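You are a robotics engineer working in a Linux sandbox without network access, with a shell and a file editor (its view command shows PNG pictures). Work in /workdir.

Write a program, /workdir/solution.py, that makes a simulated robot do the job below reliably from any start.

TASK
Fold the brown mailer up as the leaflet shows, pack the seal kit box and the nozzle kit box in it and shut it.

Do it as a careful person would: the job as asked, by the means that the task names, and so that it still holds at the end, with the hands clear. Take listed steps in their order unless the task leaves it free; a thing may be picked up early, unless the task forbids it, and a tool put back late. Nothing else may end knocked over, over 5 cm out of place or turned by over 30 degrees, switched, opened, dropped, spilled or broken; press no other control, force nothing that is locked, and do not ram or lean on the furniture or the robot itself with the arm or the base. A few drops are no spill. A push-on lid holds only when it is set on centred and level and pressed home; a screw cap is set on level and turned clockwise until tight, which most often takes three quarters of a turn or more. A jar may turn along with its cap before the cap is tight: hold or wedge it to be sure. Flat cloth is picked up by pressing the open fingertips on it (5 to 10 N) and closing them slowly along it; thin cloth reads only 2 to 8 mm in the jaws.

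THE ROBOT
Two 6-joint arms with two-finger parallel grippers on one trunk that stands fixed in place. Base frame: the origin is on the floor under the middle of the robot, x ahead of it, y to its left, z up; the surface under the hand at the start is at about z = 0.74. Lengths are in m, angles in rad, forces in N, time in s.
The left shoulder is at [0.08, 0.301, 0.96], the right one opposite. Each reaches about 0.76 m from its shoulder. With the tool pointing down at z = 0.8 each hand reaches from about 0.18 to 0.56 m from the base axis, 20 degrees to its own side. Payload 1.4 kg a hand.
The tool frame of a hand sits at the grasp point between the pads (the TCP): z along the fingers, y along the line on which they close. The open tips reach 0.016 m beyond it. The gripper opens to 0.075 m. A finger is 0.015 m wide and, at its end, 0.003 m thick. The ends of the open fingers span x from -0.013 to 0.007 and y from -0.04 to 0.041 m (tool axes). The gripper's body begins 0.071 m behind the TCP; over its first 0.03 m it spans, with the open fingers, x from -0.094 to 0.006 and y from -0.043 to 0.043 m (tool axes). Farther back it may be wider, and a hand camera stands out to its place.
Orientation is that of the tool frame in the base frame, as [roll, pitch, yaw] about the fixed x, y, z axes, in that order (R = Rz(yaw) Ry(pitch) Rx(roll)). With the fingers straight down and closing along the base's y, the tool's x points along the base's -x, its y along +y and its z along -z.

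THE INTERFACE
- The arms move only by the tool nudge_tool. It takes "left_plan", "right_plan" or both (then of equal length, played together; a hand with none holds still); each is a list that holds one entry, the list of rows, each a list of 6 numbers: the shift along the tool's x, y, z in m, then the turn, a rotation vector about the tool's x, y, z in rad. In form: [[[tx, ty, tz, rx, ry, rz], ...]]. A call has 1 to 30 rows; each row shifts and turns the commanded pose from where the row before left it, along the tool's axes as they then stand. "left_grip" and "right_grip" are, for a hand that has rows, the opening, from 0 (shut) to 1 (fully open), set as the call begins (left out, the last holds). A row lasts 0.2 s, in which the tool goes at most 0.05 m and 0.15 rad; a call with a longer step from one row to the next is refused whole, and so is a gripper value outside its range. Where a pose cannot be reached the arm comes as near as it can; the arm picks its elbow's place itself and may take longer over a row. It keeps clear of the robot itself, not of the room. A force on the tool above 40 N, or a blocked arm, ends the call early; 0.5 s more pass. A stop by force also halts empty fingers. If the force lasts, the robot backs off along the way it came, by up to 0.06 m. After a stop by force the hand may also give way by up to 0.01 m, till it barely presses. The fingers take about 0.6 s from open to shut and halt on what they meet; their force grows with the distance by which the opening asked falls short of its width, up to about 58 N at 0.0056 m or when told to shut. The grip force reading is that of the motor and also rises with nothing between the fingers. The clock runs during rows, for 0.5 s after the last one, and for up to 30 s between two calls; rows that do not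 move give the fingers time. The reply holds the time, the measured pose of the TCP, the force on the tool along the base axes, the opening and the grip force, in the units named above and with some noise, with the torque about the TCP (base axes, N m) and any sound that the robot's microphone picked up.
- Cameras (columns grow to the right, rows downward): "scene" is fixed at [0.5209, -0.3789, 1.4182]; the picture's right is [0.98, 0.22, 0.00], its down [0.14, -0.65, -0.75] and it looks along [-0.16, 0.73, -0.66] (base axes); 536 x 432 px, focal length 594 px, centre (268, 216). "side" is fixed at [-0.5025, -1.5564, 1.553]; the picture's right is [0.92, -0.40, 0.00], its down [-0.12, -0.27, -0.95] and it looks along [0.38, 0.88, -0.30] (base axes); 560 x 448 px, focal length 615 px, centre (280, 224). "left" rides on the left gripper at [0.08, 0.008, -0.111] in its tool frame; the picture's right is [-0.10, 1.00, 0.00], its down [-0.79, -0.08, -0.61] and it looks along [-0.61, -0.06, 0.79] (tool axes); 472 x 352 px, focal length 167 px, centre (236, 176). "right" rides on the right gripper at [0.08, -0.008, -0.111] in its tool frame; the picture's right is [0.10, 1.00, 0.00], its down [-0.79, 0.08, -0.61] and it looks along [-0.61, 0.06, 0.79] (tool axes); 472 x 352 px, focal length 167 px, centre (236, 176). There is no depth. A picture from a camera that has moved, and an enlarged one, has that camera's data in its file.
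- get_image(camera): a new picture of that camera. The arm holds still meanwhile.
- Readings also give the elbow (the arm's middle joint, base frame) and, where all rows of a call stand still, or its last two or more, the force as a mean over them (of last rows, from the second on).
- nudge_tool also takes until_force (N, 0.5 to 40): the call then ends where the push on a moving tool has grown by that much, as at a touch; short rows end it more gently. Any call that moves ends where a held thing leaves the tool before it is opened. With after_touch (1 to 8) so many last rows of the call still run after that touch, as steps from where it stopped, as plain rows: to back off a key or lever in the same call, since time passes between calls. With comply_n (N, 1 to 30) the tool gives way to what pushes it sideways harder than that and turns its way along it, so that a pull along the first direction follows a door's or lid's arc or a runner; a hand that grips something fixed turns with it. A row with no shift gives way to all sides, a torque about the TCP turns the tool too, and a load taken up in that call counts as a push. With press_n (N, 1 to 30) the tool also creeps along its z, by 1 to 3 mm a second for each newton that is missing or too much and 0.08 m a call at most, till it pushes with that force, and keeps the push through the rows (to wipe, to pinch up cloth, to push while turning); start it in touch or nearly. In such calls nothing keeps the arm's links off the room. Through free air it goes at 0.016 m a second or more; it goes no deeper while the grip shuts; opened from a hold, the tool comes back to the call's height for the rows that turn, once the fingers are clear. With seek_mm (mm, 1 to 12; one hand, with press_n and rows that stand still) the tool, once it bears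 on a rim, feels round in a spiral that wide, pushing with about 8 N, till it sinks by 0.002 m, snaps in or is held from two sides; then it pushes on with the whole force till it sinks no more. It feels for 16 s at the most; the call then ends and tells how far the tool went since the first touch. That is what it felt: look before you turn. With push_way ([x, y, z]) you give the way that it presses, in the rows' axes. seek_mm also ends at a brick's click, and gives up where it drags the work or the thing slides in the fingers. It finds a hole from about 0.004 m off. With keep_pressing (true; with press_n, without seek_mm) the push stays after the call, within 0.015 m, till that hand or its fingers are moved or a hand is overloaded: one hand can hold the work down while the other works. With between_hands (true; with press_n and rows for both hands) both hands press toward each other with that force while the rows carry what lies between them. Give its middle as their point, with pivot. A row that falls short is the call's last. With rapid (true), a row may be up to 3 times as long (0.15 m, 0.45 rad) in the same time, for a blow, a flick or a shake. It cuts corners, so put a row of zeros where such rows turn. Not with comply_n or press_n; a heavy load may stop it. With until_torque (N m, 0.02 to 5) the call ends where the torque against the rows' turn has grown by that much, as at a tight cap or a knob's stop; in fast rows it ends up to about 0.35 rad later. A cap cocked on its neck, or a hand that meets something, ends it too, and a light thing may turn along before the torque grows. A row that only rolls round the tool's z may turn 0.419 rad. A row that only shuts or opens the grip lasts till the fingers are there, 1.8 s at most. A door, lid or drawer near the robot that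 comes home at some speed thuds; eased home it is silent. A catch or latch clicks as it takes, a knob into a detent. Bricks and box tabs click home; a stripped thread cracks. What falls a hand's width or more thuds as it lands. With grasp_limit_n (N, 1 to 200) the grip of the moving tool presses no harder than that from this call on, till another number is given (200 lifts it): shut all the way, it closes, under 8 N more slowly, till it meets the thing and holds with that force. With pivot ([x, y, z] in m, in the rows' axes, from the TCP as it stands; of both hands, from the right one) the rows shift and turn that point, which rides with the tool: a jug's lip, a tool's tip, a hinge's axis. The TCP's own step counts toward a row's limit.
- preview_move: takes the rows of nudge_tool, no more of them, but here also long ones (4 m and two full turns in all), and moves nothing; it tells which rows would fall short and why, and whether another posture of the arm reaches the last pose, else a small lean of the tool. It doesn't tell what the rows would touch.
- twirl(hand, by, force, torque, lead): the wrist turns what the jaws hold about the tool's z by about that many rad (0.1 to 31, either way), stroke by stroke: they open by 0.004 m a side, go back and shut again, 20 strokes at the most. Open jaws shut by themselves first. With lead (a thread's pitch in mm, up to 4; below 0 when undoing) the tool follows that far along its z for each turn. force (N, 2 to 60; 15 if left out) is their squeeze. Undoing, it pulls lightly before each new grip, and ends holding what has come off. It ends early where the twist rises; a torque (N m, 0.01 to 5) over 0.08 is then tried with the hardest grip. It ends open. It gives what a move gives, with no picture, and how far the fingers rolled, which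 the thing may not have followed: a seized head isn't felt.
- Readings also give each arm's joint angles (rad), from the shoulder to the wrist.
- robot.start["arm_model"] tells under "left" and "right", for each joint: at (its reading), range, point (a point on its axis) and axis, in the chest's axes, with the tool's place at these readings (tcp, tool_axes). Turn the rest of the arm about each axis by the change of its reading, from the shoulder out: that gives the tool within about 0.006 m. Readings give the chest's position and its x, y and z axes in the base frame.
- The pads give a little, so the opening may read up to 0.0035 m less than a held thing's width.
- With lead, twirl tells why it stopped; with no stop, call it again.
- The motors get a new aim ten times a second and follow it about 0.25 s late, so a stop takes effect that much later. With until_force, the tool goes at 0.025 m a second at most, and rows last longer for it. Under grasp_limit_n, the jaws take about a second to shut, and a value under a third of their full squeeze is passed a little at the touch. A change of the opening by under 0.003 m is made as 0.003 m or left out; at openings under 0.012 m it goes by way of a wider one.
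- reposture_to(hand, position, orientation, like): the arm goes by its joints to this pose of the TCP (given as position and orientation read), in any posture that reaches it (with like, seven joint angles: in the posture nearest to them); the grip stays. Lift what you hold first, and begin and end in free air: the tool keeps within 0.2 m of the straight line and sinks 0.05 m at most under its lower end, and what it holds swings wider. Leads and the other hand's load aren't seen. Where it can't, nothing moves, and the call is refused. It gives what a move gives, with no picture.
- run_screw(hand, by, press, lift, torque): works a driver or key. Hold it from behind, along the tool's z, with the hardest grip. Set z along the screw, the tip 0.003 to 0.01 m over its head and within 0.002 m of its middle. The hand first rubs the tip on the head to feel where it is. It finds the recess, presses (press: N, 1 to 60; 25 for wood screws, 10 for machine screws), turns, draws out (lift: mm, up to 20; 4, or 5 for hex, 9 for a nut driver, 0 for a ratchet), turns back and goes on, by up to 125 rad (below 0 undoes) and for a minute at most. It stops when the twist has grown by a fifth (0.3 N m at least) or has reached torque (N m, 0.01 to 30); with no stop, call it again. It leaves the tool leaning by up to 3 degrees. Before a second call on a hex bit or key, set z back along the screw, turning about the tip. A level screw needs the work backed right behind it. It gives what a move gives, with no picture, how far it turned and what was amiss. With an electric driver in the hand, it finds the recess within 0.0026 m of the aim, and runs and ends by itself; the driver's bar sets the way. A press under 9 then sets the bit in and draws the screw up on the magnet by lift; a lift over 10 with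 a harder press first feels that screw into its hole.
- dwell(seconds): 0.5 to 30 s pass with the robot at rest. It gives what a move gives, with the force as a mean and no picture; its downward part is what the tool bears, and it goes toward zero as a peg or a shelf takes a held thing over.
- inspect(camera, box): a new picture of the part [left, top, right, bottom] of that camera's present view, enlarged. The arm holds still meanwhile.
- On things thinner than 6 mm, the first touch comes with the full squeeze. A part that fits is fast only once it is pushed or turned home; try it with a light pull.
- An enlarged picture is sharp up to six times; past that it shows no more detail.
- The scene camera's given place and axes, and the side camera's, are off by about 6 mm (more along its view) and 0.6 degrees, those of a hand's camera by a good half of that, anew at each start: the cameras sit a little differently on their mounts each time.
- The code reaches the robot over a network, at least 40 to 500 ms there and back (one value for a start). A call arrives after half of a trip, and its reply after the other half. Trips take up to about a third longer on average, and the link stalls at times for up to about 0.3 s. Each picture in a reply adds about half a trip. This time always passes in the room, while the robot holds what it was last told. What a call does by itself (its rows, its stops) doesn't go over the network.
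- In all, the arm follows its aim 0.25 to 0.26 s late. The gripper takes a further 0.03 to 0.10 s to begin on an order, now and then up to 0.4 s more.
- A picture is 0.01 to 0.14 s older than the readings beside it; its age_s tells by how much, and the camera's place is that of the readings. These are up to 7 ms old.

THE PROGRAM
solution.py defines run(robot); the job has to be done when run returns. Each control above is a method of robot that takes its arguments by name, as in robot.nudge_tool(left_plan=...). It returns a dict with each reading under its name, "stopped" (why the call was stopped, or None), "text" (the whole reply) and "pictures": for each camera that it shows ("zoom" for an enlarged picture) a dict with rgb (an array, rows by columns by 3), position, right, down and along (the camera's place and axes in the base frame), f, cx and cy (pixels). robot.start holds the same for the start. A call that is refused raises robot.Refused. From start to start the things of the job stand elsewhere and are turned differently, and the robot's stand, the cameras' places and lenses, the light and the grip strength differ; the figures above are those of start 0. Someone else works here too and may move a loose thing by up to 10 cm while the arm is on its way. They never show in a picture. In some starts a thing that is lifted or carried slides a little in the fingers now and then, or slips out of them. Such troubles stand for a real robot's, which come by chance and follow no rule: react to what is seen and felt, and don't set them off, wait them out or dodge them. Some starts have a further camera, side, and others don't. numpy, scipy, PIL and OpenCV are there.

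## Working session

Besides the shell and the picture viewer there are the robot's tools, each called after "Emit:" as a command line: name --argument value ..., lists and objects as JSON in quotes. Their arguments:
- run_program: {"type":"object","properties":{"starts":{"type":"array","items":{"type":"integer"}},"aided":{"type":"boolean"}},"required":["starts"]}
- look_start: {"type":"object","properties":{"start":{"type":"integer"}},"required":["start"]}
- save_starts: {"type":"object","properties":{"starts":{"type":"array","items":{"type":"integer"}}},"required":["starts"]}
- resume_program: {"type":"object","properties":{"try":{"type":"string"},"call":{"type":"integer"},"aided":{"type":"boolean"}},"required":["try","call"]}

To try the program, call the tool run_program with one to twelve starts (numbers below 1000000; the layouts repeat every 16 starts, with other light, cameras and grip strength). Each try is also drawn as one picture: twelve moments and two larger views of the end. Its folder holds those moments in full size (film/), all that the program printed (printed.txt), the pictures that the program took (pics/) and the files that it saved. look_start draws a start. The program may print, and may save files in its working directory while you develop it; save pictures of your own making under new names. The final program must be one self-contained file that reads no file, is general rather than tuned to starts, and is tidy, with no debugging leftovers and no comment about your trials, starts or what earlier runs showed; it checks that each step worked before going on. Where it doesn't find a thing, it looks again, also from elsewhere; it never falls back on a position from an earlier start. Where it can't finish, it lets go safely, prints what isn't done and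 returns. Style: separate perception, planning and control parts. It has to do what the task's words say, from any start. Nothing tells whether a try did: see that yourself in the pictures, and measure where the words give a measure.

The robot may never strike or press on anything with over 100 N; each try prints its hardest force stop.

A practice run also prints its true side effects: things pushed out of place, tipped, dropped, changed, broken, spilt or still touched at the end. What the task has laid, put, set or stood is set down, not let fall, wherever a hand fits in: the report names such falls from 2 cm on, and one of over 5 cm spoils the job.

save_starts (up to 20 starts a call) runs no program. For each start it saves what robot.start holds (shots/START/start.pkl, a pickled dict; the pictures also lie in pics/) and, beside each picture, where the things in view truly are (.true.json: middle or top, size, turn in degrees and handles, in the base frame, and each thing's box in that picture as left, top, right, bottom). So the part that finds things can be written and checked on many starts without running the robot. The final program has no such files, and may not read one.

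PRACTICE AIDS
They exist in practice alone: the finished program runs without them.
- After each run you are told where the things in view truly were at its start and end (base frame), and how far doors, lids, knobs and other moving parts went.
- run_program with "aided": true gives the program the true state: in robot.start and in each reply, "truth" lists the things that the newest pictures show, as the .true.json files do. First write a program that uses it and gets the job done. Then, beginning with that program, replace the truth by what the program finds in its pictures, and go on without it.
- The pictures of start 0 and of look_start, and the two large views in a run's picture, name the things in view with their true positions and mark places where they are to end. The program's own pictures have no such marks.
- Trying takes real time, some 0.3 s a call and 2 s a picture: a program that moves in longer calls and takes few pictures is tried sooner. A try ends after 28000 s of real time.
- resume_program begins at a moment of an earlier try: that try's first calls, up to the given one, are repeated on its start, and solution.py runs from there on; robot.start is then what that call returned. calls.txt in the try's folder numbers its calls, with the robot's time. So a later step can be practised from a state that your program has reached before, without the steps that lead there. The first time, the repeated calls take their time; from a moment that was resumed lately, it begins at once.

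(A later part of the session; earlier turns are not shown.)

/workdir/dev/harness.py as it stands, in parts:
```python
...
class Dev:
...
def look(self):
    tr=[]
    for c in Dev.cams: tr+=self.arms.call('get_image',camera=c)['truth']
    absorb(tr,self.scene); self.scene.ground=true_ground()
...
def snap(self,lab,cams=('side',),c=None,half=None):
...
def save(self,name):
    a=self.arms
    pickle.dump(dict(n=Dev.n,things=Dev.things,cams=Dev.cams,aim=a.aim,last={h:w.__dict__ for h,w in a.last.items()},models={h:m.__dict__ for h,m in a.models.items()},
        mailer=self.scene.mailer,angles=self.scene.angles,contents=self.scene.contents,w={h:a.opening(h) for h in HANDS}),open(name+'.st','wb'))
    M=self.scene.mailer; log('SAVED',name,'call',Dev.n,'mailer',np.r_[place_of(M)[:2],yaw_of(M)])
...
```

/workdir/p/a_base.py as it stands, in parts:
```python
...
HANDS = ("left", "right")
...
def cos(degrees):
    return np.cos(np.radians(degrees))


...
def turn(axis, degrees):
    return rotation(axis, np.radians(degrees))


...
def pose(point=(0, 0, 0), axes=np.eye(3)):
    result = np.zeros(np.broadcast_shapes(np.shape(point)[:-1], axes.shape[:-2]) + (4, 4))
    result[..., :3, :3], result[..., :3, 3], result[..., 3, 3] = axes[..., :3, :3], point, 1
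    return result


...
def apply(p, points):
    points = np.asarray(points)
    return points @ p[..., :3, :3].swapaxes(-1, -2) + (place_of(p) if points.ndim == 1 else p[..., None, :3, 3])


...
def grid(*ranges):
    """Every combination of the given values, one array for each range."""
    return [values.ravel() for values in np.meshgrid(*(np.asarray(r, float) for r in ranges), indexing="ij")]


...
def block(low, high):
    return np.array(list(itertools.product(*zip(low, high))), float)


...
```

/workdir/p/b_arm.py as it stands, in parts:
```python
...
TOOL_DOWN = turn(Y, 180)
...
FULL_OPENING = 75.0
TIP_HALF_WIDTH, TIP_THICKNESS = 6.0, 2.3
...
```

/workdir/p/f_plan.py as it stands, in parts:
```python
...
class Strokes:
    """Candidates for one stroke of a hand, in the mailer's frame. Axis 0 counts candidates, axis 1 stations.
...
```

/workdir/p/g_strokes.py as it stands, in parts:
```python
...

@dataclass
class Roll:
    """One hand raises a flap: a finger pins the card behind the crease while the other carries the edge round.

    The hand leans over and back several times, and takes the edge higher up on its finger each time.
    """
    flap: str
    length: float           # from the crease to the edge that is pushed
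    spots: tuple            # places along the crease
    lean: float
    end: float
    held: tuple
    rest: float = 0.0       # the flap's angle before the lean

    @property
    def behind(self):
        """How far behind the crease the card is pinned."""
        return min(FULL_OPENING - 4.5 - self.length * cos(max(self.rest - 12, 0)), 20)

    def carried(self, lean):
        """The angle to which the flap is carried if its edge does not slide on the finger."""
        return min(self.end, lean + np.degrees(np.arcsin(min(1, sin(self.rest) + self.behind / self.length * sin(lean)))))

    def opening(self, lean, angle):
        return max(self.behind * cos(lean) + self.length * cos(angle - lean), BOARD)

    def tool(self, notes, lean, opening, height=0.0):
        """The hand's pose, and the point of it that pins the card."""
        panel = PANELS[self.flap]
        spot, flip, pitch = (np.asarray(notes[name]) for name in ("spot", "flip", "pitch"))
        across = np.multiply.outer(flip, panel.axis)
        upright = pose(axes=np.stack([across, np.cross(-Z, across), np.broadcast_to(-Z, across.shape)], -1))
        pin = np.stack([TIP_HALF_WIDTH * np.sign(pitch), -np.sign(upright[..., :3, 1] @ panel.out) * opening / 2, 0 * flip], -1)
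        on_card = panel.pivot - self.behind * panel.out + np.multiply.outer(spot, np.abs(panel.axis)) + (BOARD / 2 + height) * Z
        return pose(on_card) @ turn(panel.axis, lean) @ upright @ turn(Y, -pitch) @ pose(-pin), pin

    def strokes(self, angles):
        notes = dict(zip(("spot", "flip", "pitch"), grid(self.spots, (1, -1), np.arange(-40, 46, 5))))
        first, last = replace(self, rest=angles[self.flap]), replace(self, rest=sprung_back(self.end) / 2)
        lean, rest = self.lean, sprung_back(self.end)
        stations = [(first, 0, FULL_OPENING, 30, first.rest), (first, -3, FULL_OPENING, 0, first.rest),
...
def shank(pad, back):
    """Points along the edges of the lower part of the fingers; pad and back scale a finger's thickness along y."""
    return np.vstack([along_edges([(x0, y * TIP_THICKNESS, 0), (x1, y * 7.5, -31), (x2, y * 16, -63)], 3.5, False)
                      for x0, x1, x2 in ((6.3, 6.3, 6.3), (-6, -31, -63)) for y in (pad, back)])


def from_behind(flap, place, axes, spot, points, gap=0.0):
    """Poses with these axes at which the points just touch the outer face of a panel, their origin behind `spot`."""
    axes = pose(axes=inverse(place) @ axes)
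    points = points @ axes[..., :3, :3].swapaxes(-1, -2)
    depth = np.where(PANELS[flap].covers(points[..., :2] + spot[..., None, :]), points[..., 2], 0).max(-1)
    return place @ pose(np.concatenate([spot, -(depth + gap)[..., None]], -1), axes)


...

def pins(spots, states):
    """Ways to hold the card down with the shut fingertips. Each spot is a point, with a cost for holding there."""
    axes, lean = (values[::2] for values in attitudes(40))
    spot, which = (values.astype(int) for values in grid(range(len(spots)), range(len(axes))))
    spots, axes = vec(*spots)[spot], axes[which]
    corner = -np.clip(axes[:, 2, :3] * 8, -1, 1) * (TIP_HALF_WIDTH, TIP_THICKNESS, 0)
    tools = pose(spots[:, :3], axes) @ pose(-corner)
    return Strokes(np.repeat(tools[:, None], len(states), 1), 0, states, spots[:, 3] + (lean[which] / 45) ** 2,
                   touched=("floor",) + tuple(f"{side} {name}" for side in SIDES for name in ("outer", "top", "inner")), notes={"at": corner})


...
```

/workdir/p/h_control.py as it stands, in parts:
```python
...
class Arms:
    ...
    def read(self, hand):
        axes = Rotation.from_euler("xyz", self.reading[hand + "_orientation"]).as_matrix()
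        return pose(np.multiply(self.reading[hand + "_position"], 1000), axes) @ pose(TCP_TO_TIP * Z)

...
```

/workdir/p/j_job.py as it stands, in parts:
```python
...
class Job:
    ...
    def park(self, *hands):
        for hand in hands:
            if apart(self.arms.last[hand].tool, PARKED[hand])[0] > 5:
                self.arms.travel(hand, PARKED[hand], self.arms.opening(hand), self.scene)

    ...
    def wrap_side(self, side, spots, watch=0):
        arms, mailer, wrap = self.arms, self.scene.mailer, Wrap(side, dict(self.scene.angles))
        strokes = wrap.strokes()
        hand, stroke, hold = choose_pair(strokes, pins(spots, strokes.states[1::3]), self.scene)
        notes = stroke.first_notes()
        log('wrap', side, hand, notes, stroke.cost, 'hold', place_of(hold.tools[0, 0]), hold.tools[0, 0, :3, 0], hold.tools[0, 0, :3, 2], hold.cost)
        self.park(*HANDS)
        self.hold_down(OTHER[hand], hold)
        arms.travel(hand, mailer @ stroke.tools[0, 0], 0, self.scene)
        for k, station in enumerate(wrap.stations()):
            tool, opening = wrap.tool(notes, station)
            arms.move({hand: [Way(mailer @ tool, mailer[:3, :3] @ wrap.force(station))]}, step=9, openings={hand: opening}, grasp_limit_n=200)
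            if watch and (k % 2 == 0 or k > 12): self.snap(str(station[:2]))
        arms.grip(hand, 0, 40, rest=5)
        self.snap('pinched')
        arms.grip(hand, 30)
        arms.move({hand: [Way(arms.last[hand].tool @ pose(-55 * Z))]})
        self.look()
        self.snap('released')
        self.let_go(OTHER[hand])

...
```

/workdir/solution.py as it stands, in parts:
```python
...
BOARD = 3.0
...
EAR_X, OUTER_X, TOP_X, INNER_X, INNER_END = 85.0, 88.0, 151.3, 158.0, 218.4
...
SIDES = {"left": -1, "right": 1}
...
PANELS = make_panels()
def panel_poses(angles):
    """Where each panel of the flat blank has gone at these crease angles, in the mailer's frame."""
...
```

```bash
cd /workdir && cat dev/harness.py dev/e4.py b.py dry.py sh.py w/lib.py
```

```text
# ---------------- development harness (aided) ----------------
import pickle,base64,zlib,time,traceback
np.set_printoptions(precision=1,suppress=True,linewidth=200,legacy='1.25')
LOG=open('log.txt','w')
def log(*a): print(*[round(float(x),2) if isinstance(x,(float,np.floating)) else x for x in a],file=LOG,flush=True)
TNAME={'front wall':'front','back wall':'back','lid':'lid','tuck flap':'tuck'}
for _s in SIDES: TNAME.update({f'{_s} front ear':f'{_s} front ear',f'{_s} back ear':f'{_s} back ear',f'{_s} outer wall':f'{_s} outer',f'{_s} wall top':f'{_s} top',f'{_s} inner wall':f'{_s} inner',f'{_s} lid wing':f'{_s} wing'})
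def short(n): return ''.join(w[0] for w in n.split()) if ' ' in n else n
class Dev:
    c=(0,70,80); half=210; n=0; k=0; things={}; tilt=0; cams={}
_call=Arms.call
def call(self,name,**kw):
    r=_call(self,name,**kw); Dev.n+=1
    extra=[l for l in r['text'].split('\n') if not l.startswith(('time','left_','right_','chest','stops so')) and 'joints allow' not in l]
    if extra and name in('nudge_tool','dwell'): log('   !',Dev.n,' | '.join(extra)[:300])
    return r
Arms.call=call
def absorb(truth,scene):
    pts=[];M=None
    for t in truth:
        n=t['name']
        if n=='brown mailer': M=t
        elif n[13:] in TNAME:
            p=TNAME[n[13:]]; scene.angles[p]=t['now']
            if p in('front','back','left outer','right outer','left top','right top','lid','tuck'): pts.append((p,np.array(t['pivot'])*1000))
        elif 'mailer' not in n and 'centre' in t: Dev.things[n if 'kit' in n else n+str(np.round(t['centre'][:2],2))]=t
    if M is None: return
    P=panel_poses(scene.angles); Dev.tilt=M['tilt']
    A=np.array([[0,0,0]]+[apply(P[p],PANELS[p].pivot) for p,_ in pts]); B=np.array([np.array(M['centre'])*1000]+[b for _,b in pts])
    x=least_squares(lambda x:np.r_[(apply(on_table(*x),A)-B)[:,:2].ravel(),wrap(x[2]-M['yaw'])],[*B[0,:2],M['yaw']],loss='soft_l1').x
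    scene.mailer=on_table(*x)
def true_ground(kits=True):
    C=Ground.centres(); H=np.zeros(Ground.SHAPE)
    for n,t in Dev.things.items():
        if 'kit' in n and t['foot_top_z'][0]>.7415: continue
        d=(C-np.array(t['centre'][:2])*1000)@turn(Z,t['yaw'])[:2,:2]
        H[(abs(d)<np.array(t['size'][:2])*500+3).all(-1)]=t['foot_top_z'][1]*1000-740
    u=C@unit(vec(1,-1)); H=np.maximum(H,np.clip((u-LEAF)*3.5,0,270))
    return Ground(H,u>LEAF-455)
LEAF=630
def look(self):
    tr=[]
    for c in Dev.cams: tr+=self.arms.call('get_image',camera=c)['truth']
    absorb(tr,self.scene); self.scene.ground=true_ground()
def info(self,lab=''):
    a=self.arms; Mi=inverse(self.scene.mailer)
    log(f'[{Dev.n}]',lab,*[f"{h[0].upper()} {place_of(Mi@a.tool(h))} err{Mi[:3,:3]@place_of(a.tool(h)-a.last[h].tool)} F{Mi[:3,:3]@a.reading[h+'_contact_force']} w{a.opening(h):.1f}" for h in HANDS if a.tool(h)[2,3]<990])
def snap(self,lab,cams=('side',),c=None,half=None):
    c,half=c or Dev.c,half or Dev.half
    self.info(lab); sc=Scene(self.scene.mailer,{},None); tr=[]
    for cam in cams:
        if cam in HANDS: r=self.arms.call('get_image',camera=cam); im=r['pictures'][cam]['rgb']
        else:
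            T,f,W,H=Dev.cams[cam]; d=apply(inverse(T)@self.scene.mailer,vec(*c)); u=vec(W,H)/2+f*d[:2]/d[2]; hw=f*half/d[2]
            r=self.arms.call('inspect',camera=cam,box=[int(max(0,u[0]-hw)),int(max(0,u[1]-hw*.8)),int(min(W,u[0]+hw)),int(min(H,u[1]+hw*.8))]); im=r['pictures']['zoom']['rgb']
        im=cv2.resize(im,(480,384),interpolation=cv2.INTER_AREA); cv2.putText(im,f'{Dev.n} {lab}',(4,18),0,.6,(255,255,0),2)
        cv2.imwrite(f's{Dev.k:03d}.png',im[...,::-1]); Dev.k+=1; tr+=r.get('truth',[])
    absorb(tr,sc); D=inverse(self.scene.mailer)@sc.mailer
    log('      ',f'dM={np.r_[place_of(D)[:2],yaw_of(D)]} tilt={Dev.tilt}',' '.join(f'{short(k)}={v:.0f}' for k,v in sc.angles.items() if abs(v)>.9))
def save(self,name):
    a=self.arms
    pickle.dump(dict(n=Dev.n,things=Dev.things,cams=Dev.cams,aim=a.aim,last={h:w.__dict__ for h,w in a.last.items()},models={h:m.__dict__ for h,m in a.models.items()},
        mailer=self.scene.mailer,angles=self.scene.angles,contents=self.scene.contents,w={h:a.opening(h) for h in HANDS}),open(name+'.st','wb'))
    M=self.scene.mailer; log('SAVED',name,'call',Dev.n,'mailer',np.r_[place_of(M)[:2],yaw_of(M)])
Job.look,Job.info,Job.snap,Job.save=look,info,snap,save
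def setup(robot):
    if STATE:
        d=pickle.loads(zlib.decompress(base64.b64decode(STATE))); a=Arms.__new__(Arms); a.robot,a.reading=robot,robot.start
        Dev.n,Dev.things,Dev.cams=d['n'],d['things'],d['cams']; a.aim=d['aim']; a.last={h:Way(**w) for h,w in d['last'].items()}; a.models={}
        for h,m in d['models'].items(): a.models[h]=ArmModel(h,None); a.models[h].__dict__.update(m)
        j=Job(a,Scene(d['mailer'],d['angles'],true_ground(),d['contents']))
        if 'left_position' not in a.reading: a.wait(.5)
        return j
    a=Arms(robot)
    for h in HANDS:
        x,cp,cR=map(np.array,MODELS[h]); x[6:9]*=1000; x[11:13]*=1000; x[19:22]*=1000
        a.models[h]=ArmModel(h,pose(cp*1000-16*Z,cR)); a.models[h].values=x; a.last[h]=Way(a.tool(h))
    Dev.cams={k:(picture_pose(p),p['f'],p['rgb'].shape[1],p['rgb'].shape[0]) for k,p in robot.start['pictures'].items() if k not in HANDS}
    s=Scene(None,dict.fromkeys(PANELS,0.),None); absorb(robot.start['truth'],s); s.ground=true_ground()
    return Job(a,s)
def run(robot):
    j=setup(robot); t=time.time()
    try: main(j)
    except Exception as e: log('ABORT',traceback.format_exc()[-500:] if not isinstance(e,Trouble) else e); j.snap('abort',('side','scene'))
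    log('took',time.time()-t)
def zoom(self,lab,cam,c,half):
    """close view round mailer-frame point c, with any camera"""
    if cam in HANDS:
        T=self.arms.models[cam].camera(self.arms.joints(cam)); f,W,H=167,472,352
    else: T,f,W,H=Dev.cams[cam]
    d=apply(inverse(T)@self.scene.mailer,vec(*c)); u=vec(W,H)/2+f*d[:2]/d[2]; hw=f*half/d[2]
    r=self.arms.call('inspect',camera=cam,box=[int(max(0,u[0]-hw)),int(max(0,u[1]-hw*.8)),int(min(W,u[0]+hw)),int(min(H,u[1]+hw*.8))]); im=r['pictures']['zoom']['rgb']
    im=cv2.resize(im,(480,384),interpolation=cv2.INTER_AREA); cv2.putText(im,f'{Dev.n} {lab}',(4,18),0,.6,(255,255,0),2)
    cv2.imwrite(f's{Dev.k:03d}.png',im[...,::-1]); Dev.k+=1
    log('      ',' '.join(f"{short(TNAME[t['name'][13:]])}={t['now']:.1f}" for t in r.get('truth',[]) if t['name'][13:] in TNAME and abs(t['now'])>.5))
Job.zoom=zoom
def tips(self,hand,lab=''):
    a=self.arms; T=inverse(self.scene.mailer)@a.tool(hand); w=a.opening(hand)
    log(f'[{Dev.n}]',lab,'tips',apply(T,(0,w/2,0)),apply(T,(0,-w/2,0)),'z',T[:3,2]*57.3,'w',w,'g',a.reading[hand+'_grasp_force'],'F',np.array(a.reading[hand+'_contact_force']))
Job.tips=tips
def main(j):
    Dev.c,Dev.half=(0,0,60),150
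    for name in ('left back ear','right back ear','right front ear','left front ear'):
        s=SIDES[name.split()[0]]; y=-1 if 'front' in name else 1
        spots=[(-s*x,-5,3,x/200) for x in(35,70)]+[(-s*125,-10,3,.6)]
        j.sweep(Sweep(name,((s*122,66*y),(s*122,76*y)),140,dict(j.scene.angles)),spots)
    j.park(*HANDS); j.snap('ears',('side','scene')); j.save('ears')
    Dev.c,Dev.half=(90,0,60),130
    j.wrap_side('right',[(-x,-5,3,x/200) for x in(35,70)]+[(-125,-10,3,.6)],1); j.park(*HANDS); j.snap('side',('side','scene')); j.save('right')
#!/usr/bin/env python3
"""b.py EXP [state] : p/*.py + dev/harness.py + dev/EXP.py -> solution.py"""
import sys,pickle,base64,zlib,py_compile,glob,os
src=''.join(open(f).read() for f in sorted(glob.glob('/workdir/p/[a-z]_*.py')))
S=pickle.load(open('/workdir/w/models.pkl','rb')); st=int(os.environ.get('ST',9))
src+='MODELS='+repr({h:[a.tolist() for a in S[st,h]] for h in('left','right')})+'\n'
src+='STATE='+(repr(base64.b64encode(zlib.compress(open(sys.argv[2],'rb').read()))) if len(sys.argv)>2 else 'None')+'\n'
open('/workdir/solution.py','w').write(src+open('/workdir/dev/harness.py').read()+open(f'/workdir/dev/{sys.argv[1]}.py').read()); py_compile.compile('/workdir/solution.py',doraise=True)
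#!/usr/bin/env python3
"""kinematic dry run of solution.py (card does not move unless EXPECT sets it)"""
import sys,pickle,os
os.chdir('/tmp'); exec(compile(open('/workdir/solution.py').read(),'/workdir/solution.py','exec'))
sys.path.insert(0,'/workdir/w'); import truth
class Fake:
    class Refused(Exception): pass
    def __init__(s,st):
        s.start=pickle.load(open(f'/workdir/shots/{st}/start.pkl','rb')); s.start['truth']=list(truth.things(st).values()); s.w={h:.075 for h in HANDS}
        s.c={h:pose(np.array(s.start[h+'_position'])*1000,Rotation.from_euler('xyz',s.start[h+'_orientation']).as_matrix()) for h in HANDS}
        if STATE:
            d=pickle.loads(zlib.decompress(base64.b64decode(STATE))); s.c={h:d['aim'][h]@pose(-16*Z) for h in HANDS}; s.w={h:w/1000 for h,w in d['w'].items()}; s.start.update(s.rep())
    def rep(s):
        r={'truth':[],'stopped':None,'text':'time','pictures':{k:{'rgb':np.zeros((10,10,3),'u1')} for k in('zoom','left','right','scene','side')}}
        for h in HANDS: r.update({h+'_position':place_of(s.c[h])/1000,h+'_orientation':Rotation.from_matrix(s.c[h][:3,:3]).as_euler('xyz'),h+'_contact_force':[0,0,0],h+'_moment':[0,0,0],h+'_gripper_width':s.w[h],h+'_grasp_force':0})
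        return r
    def nudge_tool(s,**k):
        for h in HANDS:
            if h+'_grip' in k: s.w[h]=k[h+'_grip']*.075
            for row in k.get(h+'_plan',[[]])[0]: s.c[h]=s.c[h]@pose(np.array(row[:3])*1000,from_rotvec(row[3:]))
        return s.rep()
    def __getattr__(s,n): return lambda **k: s.rep()
DRY=True
run(Fake(int(os.environ.get('ST',9))))
print(''.join(l for l in open('/tmp/log.txt') if not l.startswith(('[','     '))))
#!/usr/bin/env python3
import sys,glob,cv2,numpy as np
d=sorted(glob.glob('/workdir/runs/*'))[-1]; print(d)
try: print(open(d+'/log.txt').read()[-9000:])
except Exception as e: print(e)
f=sorted(glob.glob(d+'/s[0-9]*.png')); n=int(sys.argv[1]) if len(sys.argv)>1 else 4
if len(sys.argv)>2: f=eval('f['+sys.argv[2]+']')
if f:
    ims=[cv2.imread(x) for x in f]; ims+=[ims[0]*0]*(-len(ims)%n)
    im=np.vstack([np.hstack(ims[i:i+n]) for i in range(0,len(ims),n)]); k=min(1,1500/max(im.shape[:2]))
    cv2.imwrite('/workdir/w/a.png',cv2.resize((255*(im/255.)**.8).astype('u1'),None,fx=k,fy=k,interpolation=cv2.INTER_AREA))
import glob
for f in sorted(glob.glob('/workdir/p/[a-z]_*.py')): exec(compile(open(f).read(),f,'exec'))
np.set_printoptions(precision=2,suppress=True,linewidth=200)
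def empty_ground(): return Ground(np.zeros(Ground.SHAPE),None)
def why(st,scene):
    for h in HANDS:
        a=within_reach(st,h,scene.mailer); b=clear_of_room(a,h,scene) if len(a) else a; c=clear_of_card(b,h,scene.contents) if len(b) else b; d=arm_clear_of_card(c.best(300),h,scene) if len(c) else c
        print(h,len(st),'card-only',len(clear_of_card(st,h,scene.contents)),'reach',len(a),'room',len(b),'card',len(c),'arm',len(d),({k:v[0] for k,v in d.best(1).notes.items() if k!='axes'},d.cost.min()) if len(d) else '')
def fmap(kinds,yaws=range(-90,-181,-15),xs=(340,380,420,460),ys=(-180,-100,-20,60)):
    pre={h:[clear_of_card(k,h,np.zeros((0,3))) for k in kinds] for h in HANDS}; G=empty_ground()
    print('yaw   '+' | '.join(f'y={y:<4d}'.ljust(5*len(xs)-1) for y in ys),xs)
    for yaw in yaws:
        row=[]
        for y in ys:
            c=[]
            for x in xs:
                sc=Scene(on_table(x,y,yaw),None,G); best=(99,'.')
                for h in HANDS:
                    for k in pre[h]:
                        a=within_reach(k,h,sc.mailer) if len(k) else k
                        if len(a): a=clear_of_room(a,h,sc)
                        if len(a): a=arm_clear_of_card(a.best(30),h,sc)
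                        if len(a): best=min(best,(a.cost.min(),h[0]))
                c.append(f'{best[1]}{best[0]:.1f}' if best[0]<99 else ' .  ')
            row.append(' '.join(c))
        print(f'{yaw:5d}',' | '.join(row))
A0=dict.fromkeys(PANELS,0.)
def log(*a): pass
def pmap(strokes,holds,yaws=(-75,-90,-105,-120,-135,-150),xs=(340,400),ys=(-120,-40,40),until=None):
    G=empty_ground(); global clear_of_card
    pre={(id(k),h):clear_of_card(k,h,np.zeros((0,3))) for k in(strokes,holds) for h in HANDS}
    print('yaw  ',[(x,y) for y in ys for x in xs],[len(v) for v in pre.values()])
    global feasible; keep=feasible
    def feasible(st,hand,scene):
        a=pre[id(st),hand]
        if len(a): a=within_reach(a,hand,scene.mailer).best(300)
        if len(a): a=clear_of_room(a,hand,scene)
        if len(a): a=arm_clear_of_card(a,hand,scene)
        return a.best(300)
    for yaw in yaws:
        c=[]
        for y in ys:
            for x in xs:
                try: h,a,b=choose_pair(strokes,holds,Scene(on_table(x,y,yaw),None,G),until); c.append(f'{h[0]}{a.cost[0]+b.cost[0]:.1f}')
                except Trouble: c.append(' .  ')
        print(f'{yaw:5d}',' '.join(c),flush=True)
    feasible=keep
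```

View /workdir/w/a.png

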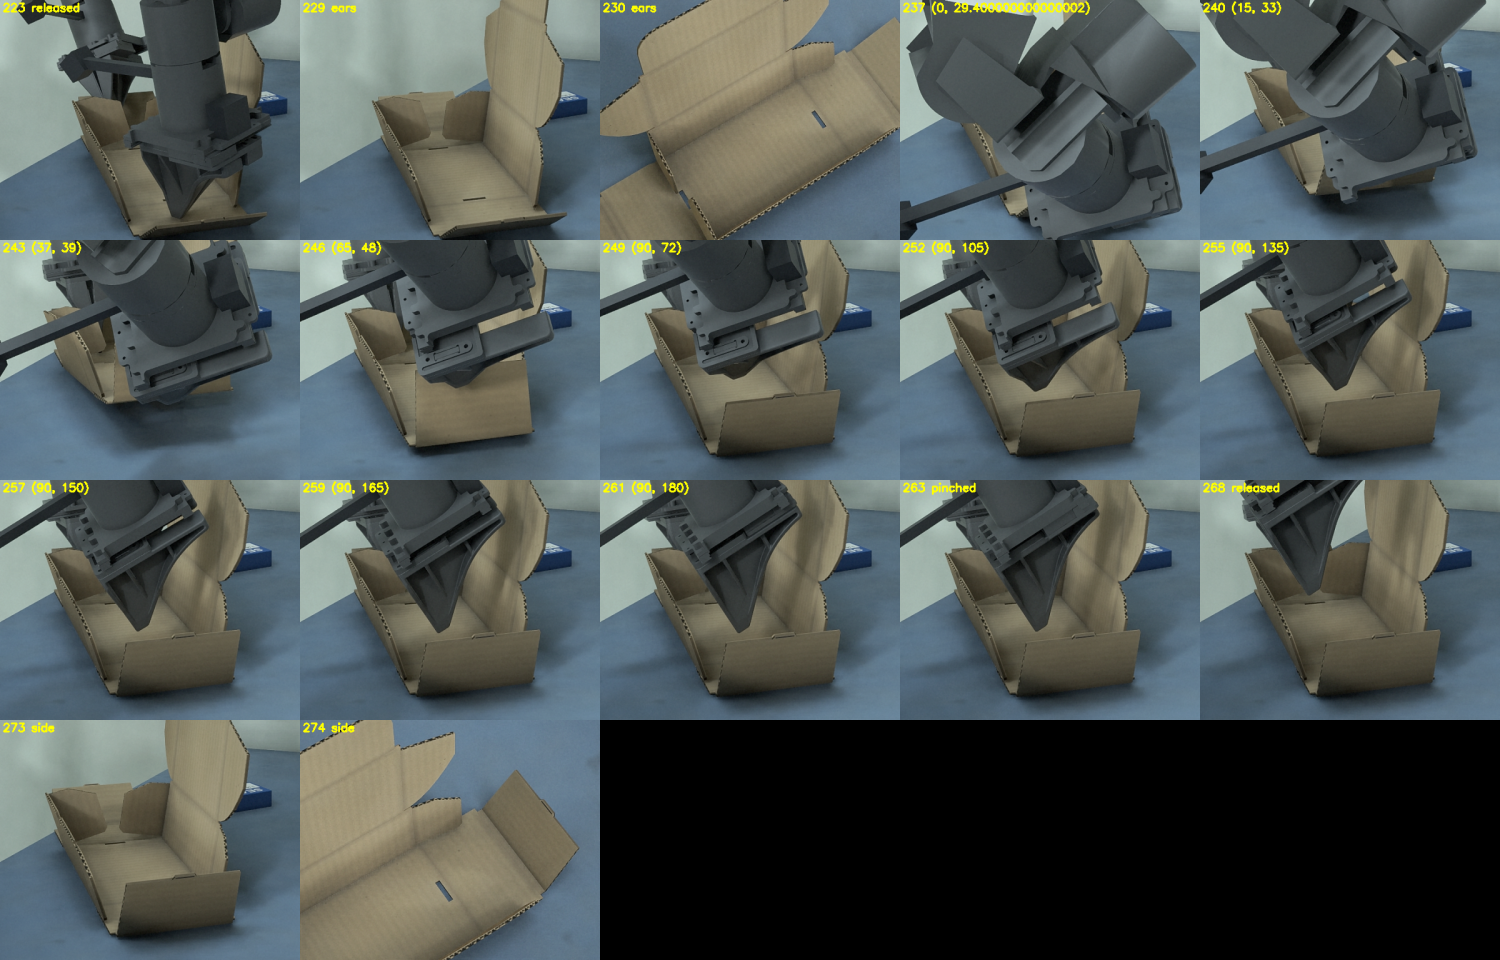

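```bash
cd /workdir && tail -c 4500 runs/038_start9/log.txt; cat src/vis0.py src/cal.py; ls runs/038_start9 | head -50
```

```text
0.0
[201] held L [-123.6  -11.8    1. ] err[-2.7 -2.1 -2.6] F[-0.6  0.1 12.9] w0.0 R [ 55.5 -41.4  20.1] err[ -1.4 -11.8  -0.7] F[-0.2 -0.2  0.1] w0.0
       dM=[-15.4  -7.   -0.5] tilt=0 rfe=1 lt=1 lbe=88 li=29 front=78 rbe=10 ri=29 lw=-1
[205] released L [-108.    -5.9    1. ] err[-2.5 -2.1 -2.6] F[-0.5 -1.1 13.6] w0.0 R [118.9 -10.7  21.5] err[-1.3  1.3 -1.2] F[-0.2  0.7 -0.5] w0.0
       dM=[0. 0. 0.] tilt=0 rfe=1 lt=1 lbe=88 ri=29 rbe=10 li=29 lw=-1
   options left 174 [0.1] 93
   options right 0 [] 0
sweep left front ear left [-122.  -66.] 0.0 z [ 0.5  0.2 -0.9] x [ 0.8 -0.5  0.3] [0.1] hold [125.4  -7.2   3.5] [-0.9 -0.5 -0. ] [0.7]
[216] ready L [-121.9  -74.    13.7] err[-0.1 -2.5  1.5] F[ 0.1 -3.1  2.5] w0.0 R [129.5  -9.5   1.6] err[ 4.1 -2.3 -1.9] F[-0.   0.3 12.9] w0.0
[218] held L [-55.1 -37.1  18.7] err[ 1.8 -7.5 -2.1] F[-1.1  2.1  0.2] w0.0 R [129.5  -9.5   1.6] err[ 4.1 -2.3 -1.9] F[ 0.5 -0.6 12.8] w0.0
       dM=[ 0.3  0.  -0. ] tilt=0 lfe=157 ri=29 front=74 rbe=10 lbe=88 lt=1 back=81
[222] released L [-104.   -19.2   21.8] err[ 0.8  1.1 -0.9] F[ 0.2  1.1 -0.6] w0.0 R [129.2  -9.6   1.6] err[ 4.  -2.3 -1.9] F[ 1.   0.  11.4] w0.0
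       dM=[-0. -0.  0.] tilt=0 lfe=94 ri=29 lt=1 lbe=88 rbe=10 li=29 front=74 lw=-1
[228] ears
       dM=[-0.3 -0.  -0. ] tilt=0 ri=29 li=29 lt=1 lw=-1 lfe=94
SAVED ears call 230 mailer [387.   -4.3 -97.2]
   options left 0 [] 0
   options right 1 [3.2] 77
wrap right right {'y': -12.0, 'flip': 1.0, 'pitch': -30.0} [3.2] hold [-119.1   -8.2    4. ] [ 1.  -0.   0.1] [ 0.1  0.1 -1. ] [0.7]
[236] (0, 29.400000000000002) L [-122.1  -11.3    1.5] err[-3.  -3.1 -2.5] F[-0.  -0.6 13.4] w0.0 R [198.6  -9.9  15.1] err[0.3 2.1 2.2] F[0.7 0.2 1. ] w0.0
       dM=[-0. -0.  0.] tilt=0 ri=30 lt=1 lfe=94 lbe=88 li=29 lw=-1 rbe=10 front=74
[239] (15, 33) L [-122.1  -11.3    1.5] err[-3.  -3.1 -2.5] F[-1.4 -1.3 13.6] w0.0 R [188.6  -9.3  44.7] err[-0.8  2.7  1.7] F[ 0.7  0.8 -2.3] w11.8
       dM=[-0.5 -0.1 -0. ] tilt=4 lo=4 ri=40 lt=1 lfe=94 lbe=88 rt=4 li=29 ro=3 rbe=10 lw=-1 front=74
[242] (37, 39) L [-122.1  -11.3    1.5] err[-3.  -3.1 -2.5] F[-0.4 -1.2 13.1] w0.0 R [170.8  -9.   69.9] err[0.  3.  1.5] F[ 3.   0.2 -0.7] w39.8
       dM=[-1.6 -0.2 -0.1] tilt=10 lo=10 ri=65 lt=1 lfe=94 rt=12 lbe=88 li=29 ro=3 rbe=10 lw=-1 front=74
[245] (65, 48) L [-122.1  -11.3    1.5] err[-3.  -3.1 -2.5] F[-0.  -0.6 13.4] w0.0 R [129.  -10.1  81.2] err[1.6 1.9 0.1] F[ 0.7 -1.6 -1.9] w65.8
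       dM=[-0.1 -0.  -0. ] tilt=1 lo=1 lt=1 lfe=94 ri=84 lbe=88 li=29 rt=10 ro=3 rbe=10 lw=-1
[248] (90, 72) L [-122.1  -11.3    1.5] err[-3.  -3.1 -2.5] F[-0.1 -0.8 13.8] w0.0 R [ 66.1 -13.7  65.4] err[-2.3 -1.7 -0.2] F[ 3.6 -2.6  3.8] w60.0
       dM=[-0. -0.  0.] tilt=0 lt=1 lfe=94 lbe=88 li=29 rbe=9 front=74 ri=61
[251] (90, 105) L [-122.1  -11.3    1.5] err[-3.  -3.1 -2.5] F[-1.4 -0.4 14.2] w0.0 R [ 62.9 -12.1  48.3] err[-3.4 -0.1  2. ] F[ 0.2  0.  -0.8] w55.9
       dM=[-0. -0.  0.] tilt=0 lt=1 lfe=94 lbe=88 li=29 rbe=9 front=74 ri=61
[254] (90, 135) L [-122.1  -11.3    1.5] err[-3.  -3.1 -2.5] F[-0.5 -1.3 13.2] w0.0 R [ 62.9 -10.9  38.9] err[-7.7  1.1  4.7] F[ 0.5 -0.4  0.8] w40.0
       dM=[ 0. -0. -0.] tilt=0 lt=1 lfe=94 lbe=88 li=29 rbe=9 front=74 back=80 ri=61
[256] (90, 150) L [-122.1  -11.3    1.5] err[-3.  -3.1 -2.5] F[-0.6 -1.1 13.1] w0.0 R [67.4 -9.6 34.9] err[-7.   2.4  5. ] F[ 2.4 -0.6  0. ] w31.0
       dM=[ 0. -0. -0.] tilt=0 lt=1 lfe=94 lbe=88 li=29 rbe=9 front=74 ri=61 back=80
[258] (90, 165) L [-122.   -11.3    1.5] err[-2.9 -3.1 -2.5] F[-0.8 -1.3 13. ] w0.0 R [71.2 -8.6 30.3] err[-8.1  3.4  3.8] F[ 2.  -0.6  0.3] w21.0
       dM=[ 0. -0. -0.] tilt=0 lt=1 lfe=94 lbe=88 li=29 rbe=9 front=74 ri=61 back=80
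[260] (90, 180) L [-122.   -11.3    1.5] err[-2.9 -3.1 -2.5] F[-0.8 -0.8 13.7] w0.0 R [76.1 -8.1 28.8] err[-8.5  3.9  4. ] F[-0.2  1.2 -0.7] w10.0
       dM=[ 0. -0. -0.] tilt=0 lt=1 lfe=94 lbe=88 li=29 rbe=9 front=74 ri=61 back=80
[262] pinched L [-122.   -11.3    1.5] err[-2.9 -3.1 -2.5] F[-1.2 -1.2 13.3] w0.0 R [77.  -8.6 27.9] err[-7.6  3.4  3.1] F[1.2 0.2 0.1] w0.0
       dM=[ 0. -0. -0.] tilt=0 lt=1 lfe=94 lbe=88 li=29 rbe=9 front=74 ri=61 back=80
[267] released L [-122.   -11.2    1.5] err[-3.  -3.  -2.5] F[-0.7 -1.2 13.9] w0.0 R [ 85.5 -37.2  71.5] err[ 0.9  2.3 -0.9] F[-0.   1.  -0.9] w30.0
       dM=[-0. -0.  0.] tilt=0 lt=1 lfe=94 lbe=88 li=29 front=74 ri=61 rbe=9
[272] side
       dM=[0.4 0.  0. ] tilt=0 ri=61 li=29 lt=1 lw=-1
SAVED right call 274 mailer [387.   -4.3 -97.2]
took 184.07
import cv2
from scipy.optimize import least_squares
from scipy.ndimage import map_coordinates
TZ=.74
HALF=np.array([(0,271),(51.5,271),(58.8,269.3),(66,264.5),(70.6,257.5),(72.3,250),(72.3,214.5),(77.5,214.5),(77.5,208),
 (130.6,188.5),(130.6,159.5),(121.8,146.5),(113,136),(103.7,127.7),(92.5,120.7),(84,118.1),(77.5,117.6),(77.5,114.6),(85.3,114.6),(85.3,112.3),
 (107,111),(131.8,96.5),(131.8,58.7),(128,54.7),(131,53),(151.5,53),(151.5,48.6),(218.4,45.6),(218.4,10.5),(221.2,8),(221.2,-8),(218.4,-10.5),
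 (218.4,-45.6),(151.5,-48.6),(151.5,-53),(131,-53),(128,-54.7),(131.8,-58.7),(131.8,-96.5),(107,-111),(85.3,-112.3),(85.3,-114.6),(11,-114.6),
 (9.5,-109.1),(5.5,-105.1),(0,-103.6)])/1000
OUTLINE=np.vstack([HALF,HALF[-2:0:-1]*[-1,1]])
class Cam:
    def __init__(s,p):
        s.rgb=p['rgb']; s.f=p['f']; s.c=np.array([p['cx'],p['cy']])-.5; s.p=np.array(p['position'],float)
        U,_,V=np.linalg.svd(np.c_[p['right'],p['down'],p['along']]); s.R=U@V
    def proj(s,P,p=None,R=None):
        d=(P-(s.p if p is None else p))@(s.R if R is None else R)
        return s.c+s.f*d[...,:2]/np.maximum(d[...,2:],1e-3)
def samples(poly,step=.005):
    P=[];T=[]
    for a,b in zip(poly,np.roll(poly,-1,0)):
        L=np.linalg.norm(b-a)
        if L<.006: continue
        n=max(1,int((L-.003)/step))
        for t in (.0015+(np.arange(n)+.5)/n*(L-.003)): P.append(a+(b-a)*t/L);T.append((b-a)/L)
    return np.array(P),np.array(T)
def fit_flat(cam,M,Mp,ranges=(24,16,10,6,4,3,3)):
    """camera pose from the flat blank at pose (M, Mp)."""
    S,T=samples(OUTLINE); P=np.c_[S,np.full(len(S),.003)]@M.T+Mp; T=np.c_[T,0*T[:,0]]@M.T
    im=cam.rgb.astype('f4'); F=cv2.GaussianBlur(im[...,0]-im[...,2],(0,0),.6); G=im.sum(2)
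    H,W=F.shape; p,R=cam.p.copy(),cam.R.copy()
    for rg in ranges:
        u=cam.proj(P,p,R); t=cam.proj(P+T*1e-4,p,R)-u; t/=np.linalg.norm(t,axis=1)[:,None]+1e-12; n=np.c_[t[:,1],-t[:,0]]
        k=np.arange(-rg-2,rg+2.1,.5); q=u[:,None]+k[:,None]*n[:,None]
        v=map_coordinates(F,[q[...,1],q[...,0]],order=1,mode='nearest')
        g=v[:,:-4]-v[:,4:]; kk=k[2:-2]; g=g*((v[:,4:]<5)&(v[:,:-4]>10))
        i=np.clip((g*np.exp(-.5*(kk/rg)**2)).argmax(1),2,len(kk)-3); a=np.arange(len(u))
        gg=(v[:,:-4]-v[:,4:]); w=np.stack([np.maximum(gg[a,i+j],0)**2 for j in range(-2,3)],1)+1e-9
        d=kk[i]+(w@np.arange(-2,3)*.5)/w.sum(1)
        o=u+(d+3)[:,None]*n
        ok=(g[a,i]>20)&(u[:,0]>3)&(u[:,0]<W-4)&(u[:,1]>3)&(u[:,1]<H-4)&(map_coordinates(F,[o[:,1],o[:,0]],order=1)<-12)&((P-p)@R[:,2]>.02)
        tg=(u+d[:,None]*n)[ok]
        def res(x):
            return np.r_[((cam.proj(P[ok],p+x[:3],Rot.from_rotvec(x[3:]).as_matrix()@R)-tg)*n[ok]).sum(1),(p+x[:3]-cam.p)/.02]
        r=least_squares(res,np.zeros(6),loss='cauchy',f_scale=max(.5,rg/6),x_scale=.01)
        p=p+r.x[:3];R=Rot.from_rotvec(r.x[3:]).as_matrix()@R
    return p,R,int(ok.sum()),float(np.median(abs(r.fun)))
def grav(h,q):
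    s=1 if h=='right' else -1
    p,R,pts=fk(h,q); A=Rz(s*q[0]); B=A@Ry(q[1]+q[2]+q[3]-np.pi)
    ax=np.array([[0,0,s],A[:,1],A[:,1],A[:,1],-s*B[:,0],s*R[:,2]])
    o=np.array([SH[h],pts[0],pts[1],pts[2],pts[3],pts[3]])
    t=np.zeros(6)
    for m,c,k in [(1.2,(o[1]+o[2])/2,2),(1.0,(o[2]+o[3])/2,3),(.45,(o[3]+o[4])/2,4),(.4,o[4],5),(.7,p+R@[-.04,0,-.09],6)]:
        t[:k]+=(np.cross(c-o[:k],[0,0,-9.81*m])*ax[:k]).sum(1)
    return t
PRI=np.r_[[.05]*6,[.012]*3,[.015]*2,[.002]*2,[.001,.001,.003,.004],[.0015]*2,[.004]*3,[.006]*3]
MEAN=np.r_[[0]*6,[0]*3,0,-.012,-.0017,-.002,.0005,0,.004,.003,.002,.001,[0]*6]
HYS=np.array([.0018,.0006,.0006,.0006,.001,0])
class Model:
    def __init__(s,h): s.h=h; s.x=MEAN.copy(); s.tip=np.zeros(3)
    def true(s,q,x=None,t=None,mv=0):
        x=s.x if x is None else x; h=s.h; t=grav(h,q) if t is None else t
        q=q+x[:6]-HYS*mv; q[1:5]+=x[13:17]*(t[1:5]-[7,5,0,0]); q[3:5]+=x[17:19]*np.tanh(t[3:5]/.03)
        g=1 if h=='right' else -1
        A=Rx(x[9])@Ry(x[10])@Rz(g*q[0])
        B=A@Ry(q[1]+q[2]+q[3]-np.pi)
        p=SH[h]+x[6:9]+A@([.02,0,0]+Ry(q[1])@[0,0,L1+x[11]]+Ry(q[1]+q[2]-np.pi/2)@[.245+x[12],0,.06])+B@[0,0,-.074]
        R=B@Rx(-g*(q[4]-np.pi/2))@Rz(-g*q[5])@R0
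        return p-R@(WT-s.tip),R
    def cam(s,q,x=None,t=None,mv=0):
        x=s.x if x is None else x; p,R=s.true(q,x,t,mv)
        return p+R@(s.cp+x[19:22]-s.tip),R@s.cR@Rot.from_rotvec(x[22:25]).as_matrix()
    def fit(s,obs):
        """obs: (q, mv, cam p, cam R)"""
        T=[grav(s.h,o[0]) for o in obs]; tip=s.cR.T@-s.cp
        def res(v):
            r=[]
            for (q,mv,P,R),t in zip(obs,T):
                a,A=s.cam(q,MEAN+v*PRI,t,mv); r.append(np.r_[(a+A@tip-P-R@tip)*1000,Rot.from_matrix(A@R.T).as_rotvec()*200])
            return np.r_[np.ravel(r)/.6,v]
        r=least_squares(res,np.zeros(len(PRI))); s.x=MEAN+r.x*PRI
        return r.fun[:6*len(obs)].reshape(-1,6)*.6
    def command(s,p,R,F=np.zeros(3)):
        """pose to command for the true pose"""
        cp,cR=p.copy(),R.copy()
        for _ in range(4):
            q,m=ik(s.h,cp,cR)
            a,A=s.true(q); b,B,_=fk(s.h,q); cp=b+p-a; cR=R@A.T@B
        if F.any():
            cp,cR,_=fk(s.h,q+jac(s.h,q).T@F/KP)
        return cp,cR,m
KP=np.array([80,80,80,10,10,10.])
def jac(h,q):
    s=1 if h=='right' else -1
    p,R,pts=fk(h,q); A=Rz(s*q[0]); B=A@Ry(q[1]+q[2]+q[3]-np.pi)
    ax=np.array([[0,0,s],A[:,1],A[:,1],A[:,1],-s*B[:,0],s*R[:,2]])
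    o=np.array([SH[h],pts[0],pts[1],pts[2],pts[3],pts[3]])
    return np.cross(ax,p+R[:,2]*.014-o).T
calls.txt
ears.st
film
film.png
log.txt
pics
printed.txt
right.st
s000.png
s001.png
s002.png
s003.png
s004.png
s005.png
s006.png
s007.png
s008.png
s009.png
s010.png
s011.png
s012.png
s013.png
s014.png
s015.png
s016.png
s017.png
s018.png
s019.png
s020.png
s021.png
s022.png
s023.png
solution.py
```

```bash
cd /workdir && python3 - <<'E'
import re
s=open('dev/harness.py').read()
s=s.replace("        if 'kit' in n and t['foot_top_z'][0]>.7415: continue\n","        if 'leaflet' in n or 'kit' in n and t['foot_top_z'][0]>.7415: continue\n")
open('dev/harness.py','w').write(s)
s=open('p/g_strokes.py').read()
a=s.index('@dataclass\nclass Wrap'); b=s.index('def pins(')
s=s[:a]+'''@dataclass
class Wrap:
    """One finger scoops a side up and folds its inner wall over; the other backs the outer wall for the pinch."""
    side: str
    angles: dict

    def stations(self):
        """Angle of the outer wall, fold of the inner wall against it, the hand's lean, its opening unless that
        follows, and where on the blank the fingertip pushes."""
        rest = self.angles[self.side + " top"] + self.angles[self.side + " inner"]
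        return [(0, 48, 52, 0, 162), (10, 42, 52, 0, 159), (25, rest, 50, 0, 150), (45, rest, 48, 0, 145), (70, rest, 46, 0, 145),
                (95, rest, 45, 25, 150), (92, rest + 10, 45, 55, 172), (90, 58, 45, 75, 190), (90, 74, 45, None, 198),
                (90, 90, 40, None, 198), (90, 105, 34, None, 198), (90, 120, 27, None, 198), (90, 135, 20, None, 198),
                (90, 150, 12, None, 198), (90, 165, 6, None, 198), (90, 180, 0, None, 198)]

    def state(self, station):
        top = np.interp(station[1], (0, 120, 150, 180), (0, 8, 45, 90))
        return {**self.angles, self.side + " outer": station[0], self.side + " top": top, self.side + " inner": station[1] - top}

    def tool(self, notes, station):
        """The hand's pose and opening."""
        s, (_, _, lean, opening, reach), flip = SIDES[self.side], station, np.asarray(notes["flip"])
        flap = self.side + (" inner" if reach > INNER_X else " outer")
        axes = turn(Y, s * lean) @ turn(Z, 90 * s * flip) @ TOOL_DOWN @ turn(Y, notes["pitch"])
        spot = np.stack([np.full(flip.shape, s * reach), notes["y"]], -1)
        finger = shank(0, 1) * np.stack([flip ** 0, flip, flip ** 0], -1)[..., None, :]
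        tool = from_behind(flap, panel_poses(self.state(station))[flap], axes, spot, finger)
        if opening is None:
            opening = np.minimum((OUTER_X + BOARD / 2 - s * tool[..., 0, 3]) / cos(lean), FULL_OPENING)
        lowest = apply(tool, block((-TIP_HALF_WIDTH, -TIP_THICKNESS, 0), (TIP_HALF_WIDTH, TIP_THICKNESS, 0)))[..., 2].min(-1)
        return pose(np.multiply.outer(np.maximum(.5 - lowest, 0), Z)) @ tool @ pose(np.multiply.outer(-flip * opening / 2, Y)), opening + 0 * flip

    def force(self, station):
        outer, fold = station[:2]
        return turn(PANELS[self.side + " outer"].axis, min(outer + fold / 2, 120) if outer else 90)[:3, 2] * 1.3

    def strokes(self):
        notes = dict(zip(("y", "flip", "pitch"), grid((-24, -12, 0, 12), (1, -1), range(-40, 41, 10))))
        stations = self.stations()
        stations = stations[:1] + stations[1::2]
        tools, openings = (np.stack(part, 1) for part in zip(*(self.tool(notes, station) for station in stations)))
        tools = np.concatenate([pose(45 * SIDES[self.side] * X + 8 * Z) @ tools[:, :1], tools], 1)
        return Strokes(tools, np.c_[openings[:, 0], openings], [self.angles] + [self.state(station) for station in stations],
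                       (notes["pitch"] / 35) ** 2 + (notes["y"] / 30) ** 2,
                       held=tuple(f"{self.side} {name}" for name in ("outer", "top", "inner", "front ear", "back ear")), notes=notes)


'''+s[b:]
open('p/g_strokes.py','w').write(s)
s=open('p/j_job.py').read()
s=s.replace("if watch and (k % 2 == 0 or k > 12): self.snap(str(station[:2]))","if watch: self.snap(str(np.round(station[:2])),watch)")
s=s.replace("self.snap('pinched')","self.snap('pinched',watch)")
open('p/j_job.py','w').write(s)
E
cat > dev/e5.py <<'E'
def main(j):
    Dev.c,Dev.half=(-90,0,50),130
    j.look()
    j.wrap_side('left',[(x,y,3,(x+20)/150) for x in(-20,5,30,50) for y in(-38,-20,0,20)],('scene',)); j.park(*HANDS); j.snap('side',('side','scene')); j.save('left')
E
./b.py e5 runs/038_start9/ears.st && ./dry.py
```

```text
   options left 2 [1.5] 83
   options right 0 [] 0
wrap left left {'y': -24.0, 'flip': -1.0, 'pitch': -30.0} [1.5] hold [45.4  1.8  7.1] [ 0.8  0.1 -0.6] [-0.6  0.2 -0.8] [2.4]
SAVED left call 283 mailer [387.   -4.3 -97.2]
took 4.88
```

Emit:
resume_program --try "runs/038_start9" --call 230 --aided true

```text
start 9: the program ran to its end; ended at 544 s after 38 calls; force stops 0; side effects: spares mailer left side is still touched; spares mailer left inner is still touched; picture: runs/039_start9/film.png
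truly, at the start (base frame, m): brown mailer middle [0.389, -0.088, 0.741], turned -99.0 degrees; seal kit box middle [0.572, 0.161, 0.75], turned -174.0 degrees; brown mailer inside top [0.393, -0.089, 0.743], turned -99.0 degrees; nozzle kit box middle [0.255, -0.316, 0.75], turned -52.0 degrees; brown mailer right wall top middle [0.365, -0.241, 0.741], turned to -0.0 degrees (shut 90.0, open 0.0); brown mailer right inner wall middle [0.36, -0.275, 0.741], turned to -0.0 degrees (shut 90.0, open 0.0); brown mailer right front ear middle [0.292, -0.182, 0.741], turned to -0.0 degrees (shut 90.0, open 0.0); brown mailer right outer wall middle [0.371, -0.207, 0.741], turned to -0.0 degrees (shut 90.0, open 0.0); brown mailer right back ear middle [0.453, -0.207, 0.741], turned to 0.0 degrees (shut 90.0, open 0.0); brown mailer front wall middle [0.308, -0.075, 0.741], turned to 0.0 degrees (shut 90.0, open 0.0); inlet valve middle [0.182, -0.37, 0.753], turned -135.0 degrees; inlet valve middle [0.224, -0.412, 0.753], turned -110.0 degrees; brown mailer back wall middle [0.471, -0.101, 0.741], turned to -0.0 degrees (shut 90.0, open 0.0); inlet valve middle [0.267, -0.455, 0.753], turned -85.0 degrees; brown mailer right lid wing middle [0.536, -0.213, 0.741], turned to 0.0 degrees (shut 90.0, open 0.0); brown mailer left front ear middle [0.325, 0.031, 0.741], turned to -0.0 degrees (shut 90.0, open 0.0)
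truly, at the end (base frame, m): brown mailer middle [0.387, -0.004, 0.741], turned -97.0 degrees; seal kit box middle [0.572, 0.161, 0.75], turned -174.0 degrees; brown mailer inside top [0.391, -0.005, 0.743], turned -97.0 degrees; nozzle kit box middle [0.255, -0.316, 0.75], turned -52.0 degrees; brown mailer left front ear middle [0.36, 0.085, 0.777], turned to 89.9 degrees (shut 90.0, open 0.0); brown mailer left inner wall middle [0.396, 0.068, 0.782], turned to 123.2 degrees (shut 90.0, open 0.0); brown mailer left outer wall middle [0.398, 0.083, 0.773], turned to 90.3 degrees (shut 90.0, open 0.0); brown mailer left back ear middle [0.433, 0.076, 0.775], turned to 89.9 degrees (shut 90.0, open 0.0); brown mailer right outer wall middle [0.372, -0.123, 0.742], turned to 0.6 degrees (shut 90.0, open 0.0); brown mailer right back ear middle [0.427, -0.117, 0.772], turned to 10.2 degrees (shut 90.0, open 0.0); brown mailer right front ear middle [0.315, -0.104, 0.77], turned to 0.9 degrees (shut 90.0, open 0.0); brown mailer back wall middle [0.444, -0.011, 0.773], turned to 79.3 degrees (shut 90.0, open 0.0); brown mailer front wall middle [0.328, 0.003, 0.771], turned to 74.1 degrees (shut 90.0, open 0.0); brown mailer right wall top middle [0.368, -0.158, 0.742], turned to 0.3 degrees (shut 90.0, open 0.0); brown mailer left lid wing middle [0.47, 0.086, 0.853], turned to -1.4 degrees (shut 90.0, open 0.0); brown mailer right lid wing middle [0.444, -0.112, 0.853], turned to -0.6 degrees (shut 90.0, open 0.0)
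truly, parts that move: brown mailer right wall top turns from 90 (shut) to 0 (open) degrees: -0 at the start, -0.2 to 0.3 on the way, 0.3 at the end; brown mailer right inner wall turns from 90 (shut) to 0 (open) degrees: -0 at the start, -0 to 29.7 on the way, 29.1 at the end; brown mailer right front ear turns from 90 (shut) to 0 (open) degrees: -0 at the start, -0.9 to 1 on the way, 0.9 at the end; brown mailer right outer wall turns from 90 (shut) to 0 (open) degrees: -0 at the start, -0.7 to 0.7 on the way, 0.6 at the end; brown mailer right back ear turns from 90 (shut) to 0 (open) degrees: 0 at the start, -1.2 to 14.5 on the way, 10.2 at the end; brown mailer front wall turns from 90 (shut) to 0 (open) degrees: 0 at the start, 0 to 78.4 on the way, 74.1 at the end; brown mailer back wall turns from 90 (shut) to 0 (open) degrees: -0 at the start, -0 to 92.7 on the way, 79.3 at the end; brown mailer right lid wing turns from 90 (shut) to 0 (open) degrees: 0 at the start, -2.3 to 0.7 on the way, -0.6 at the end
```

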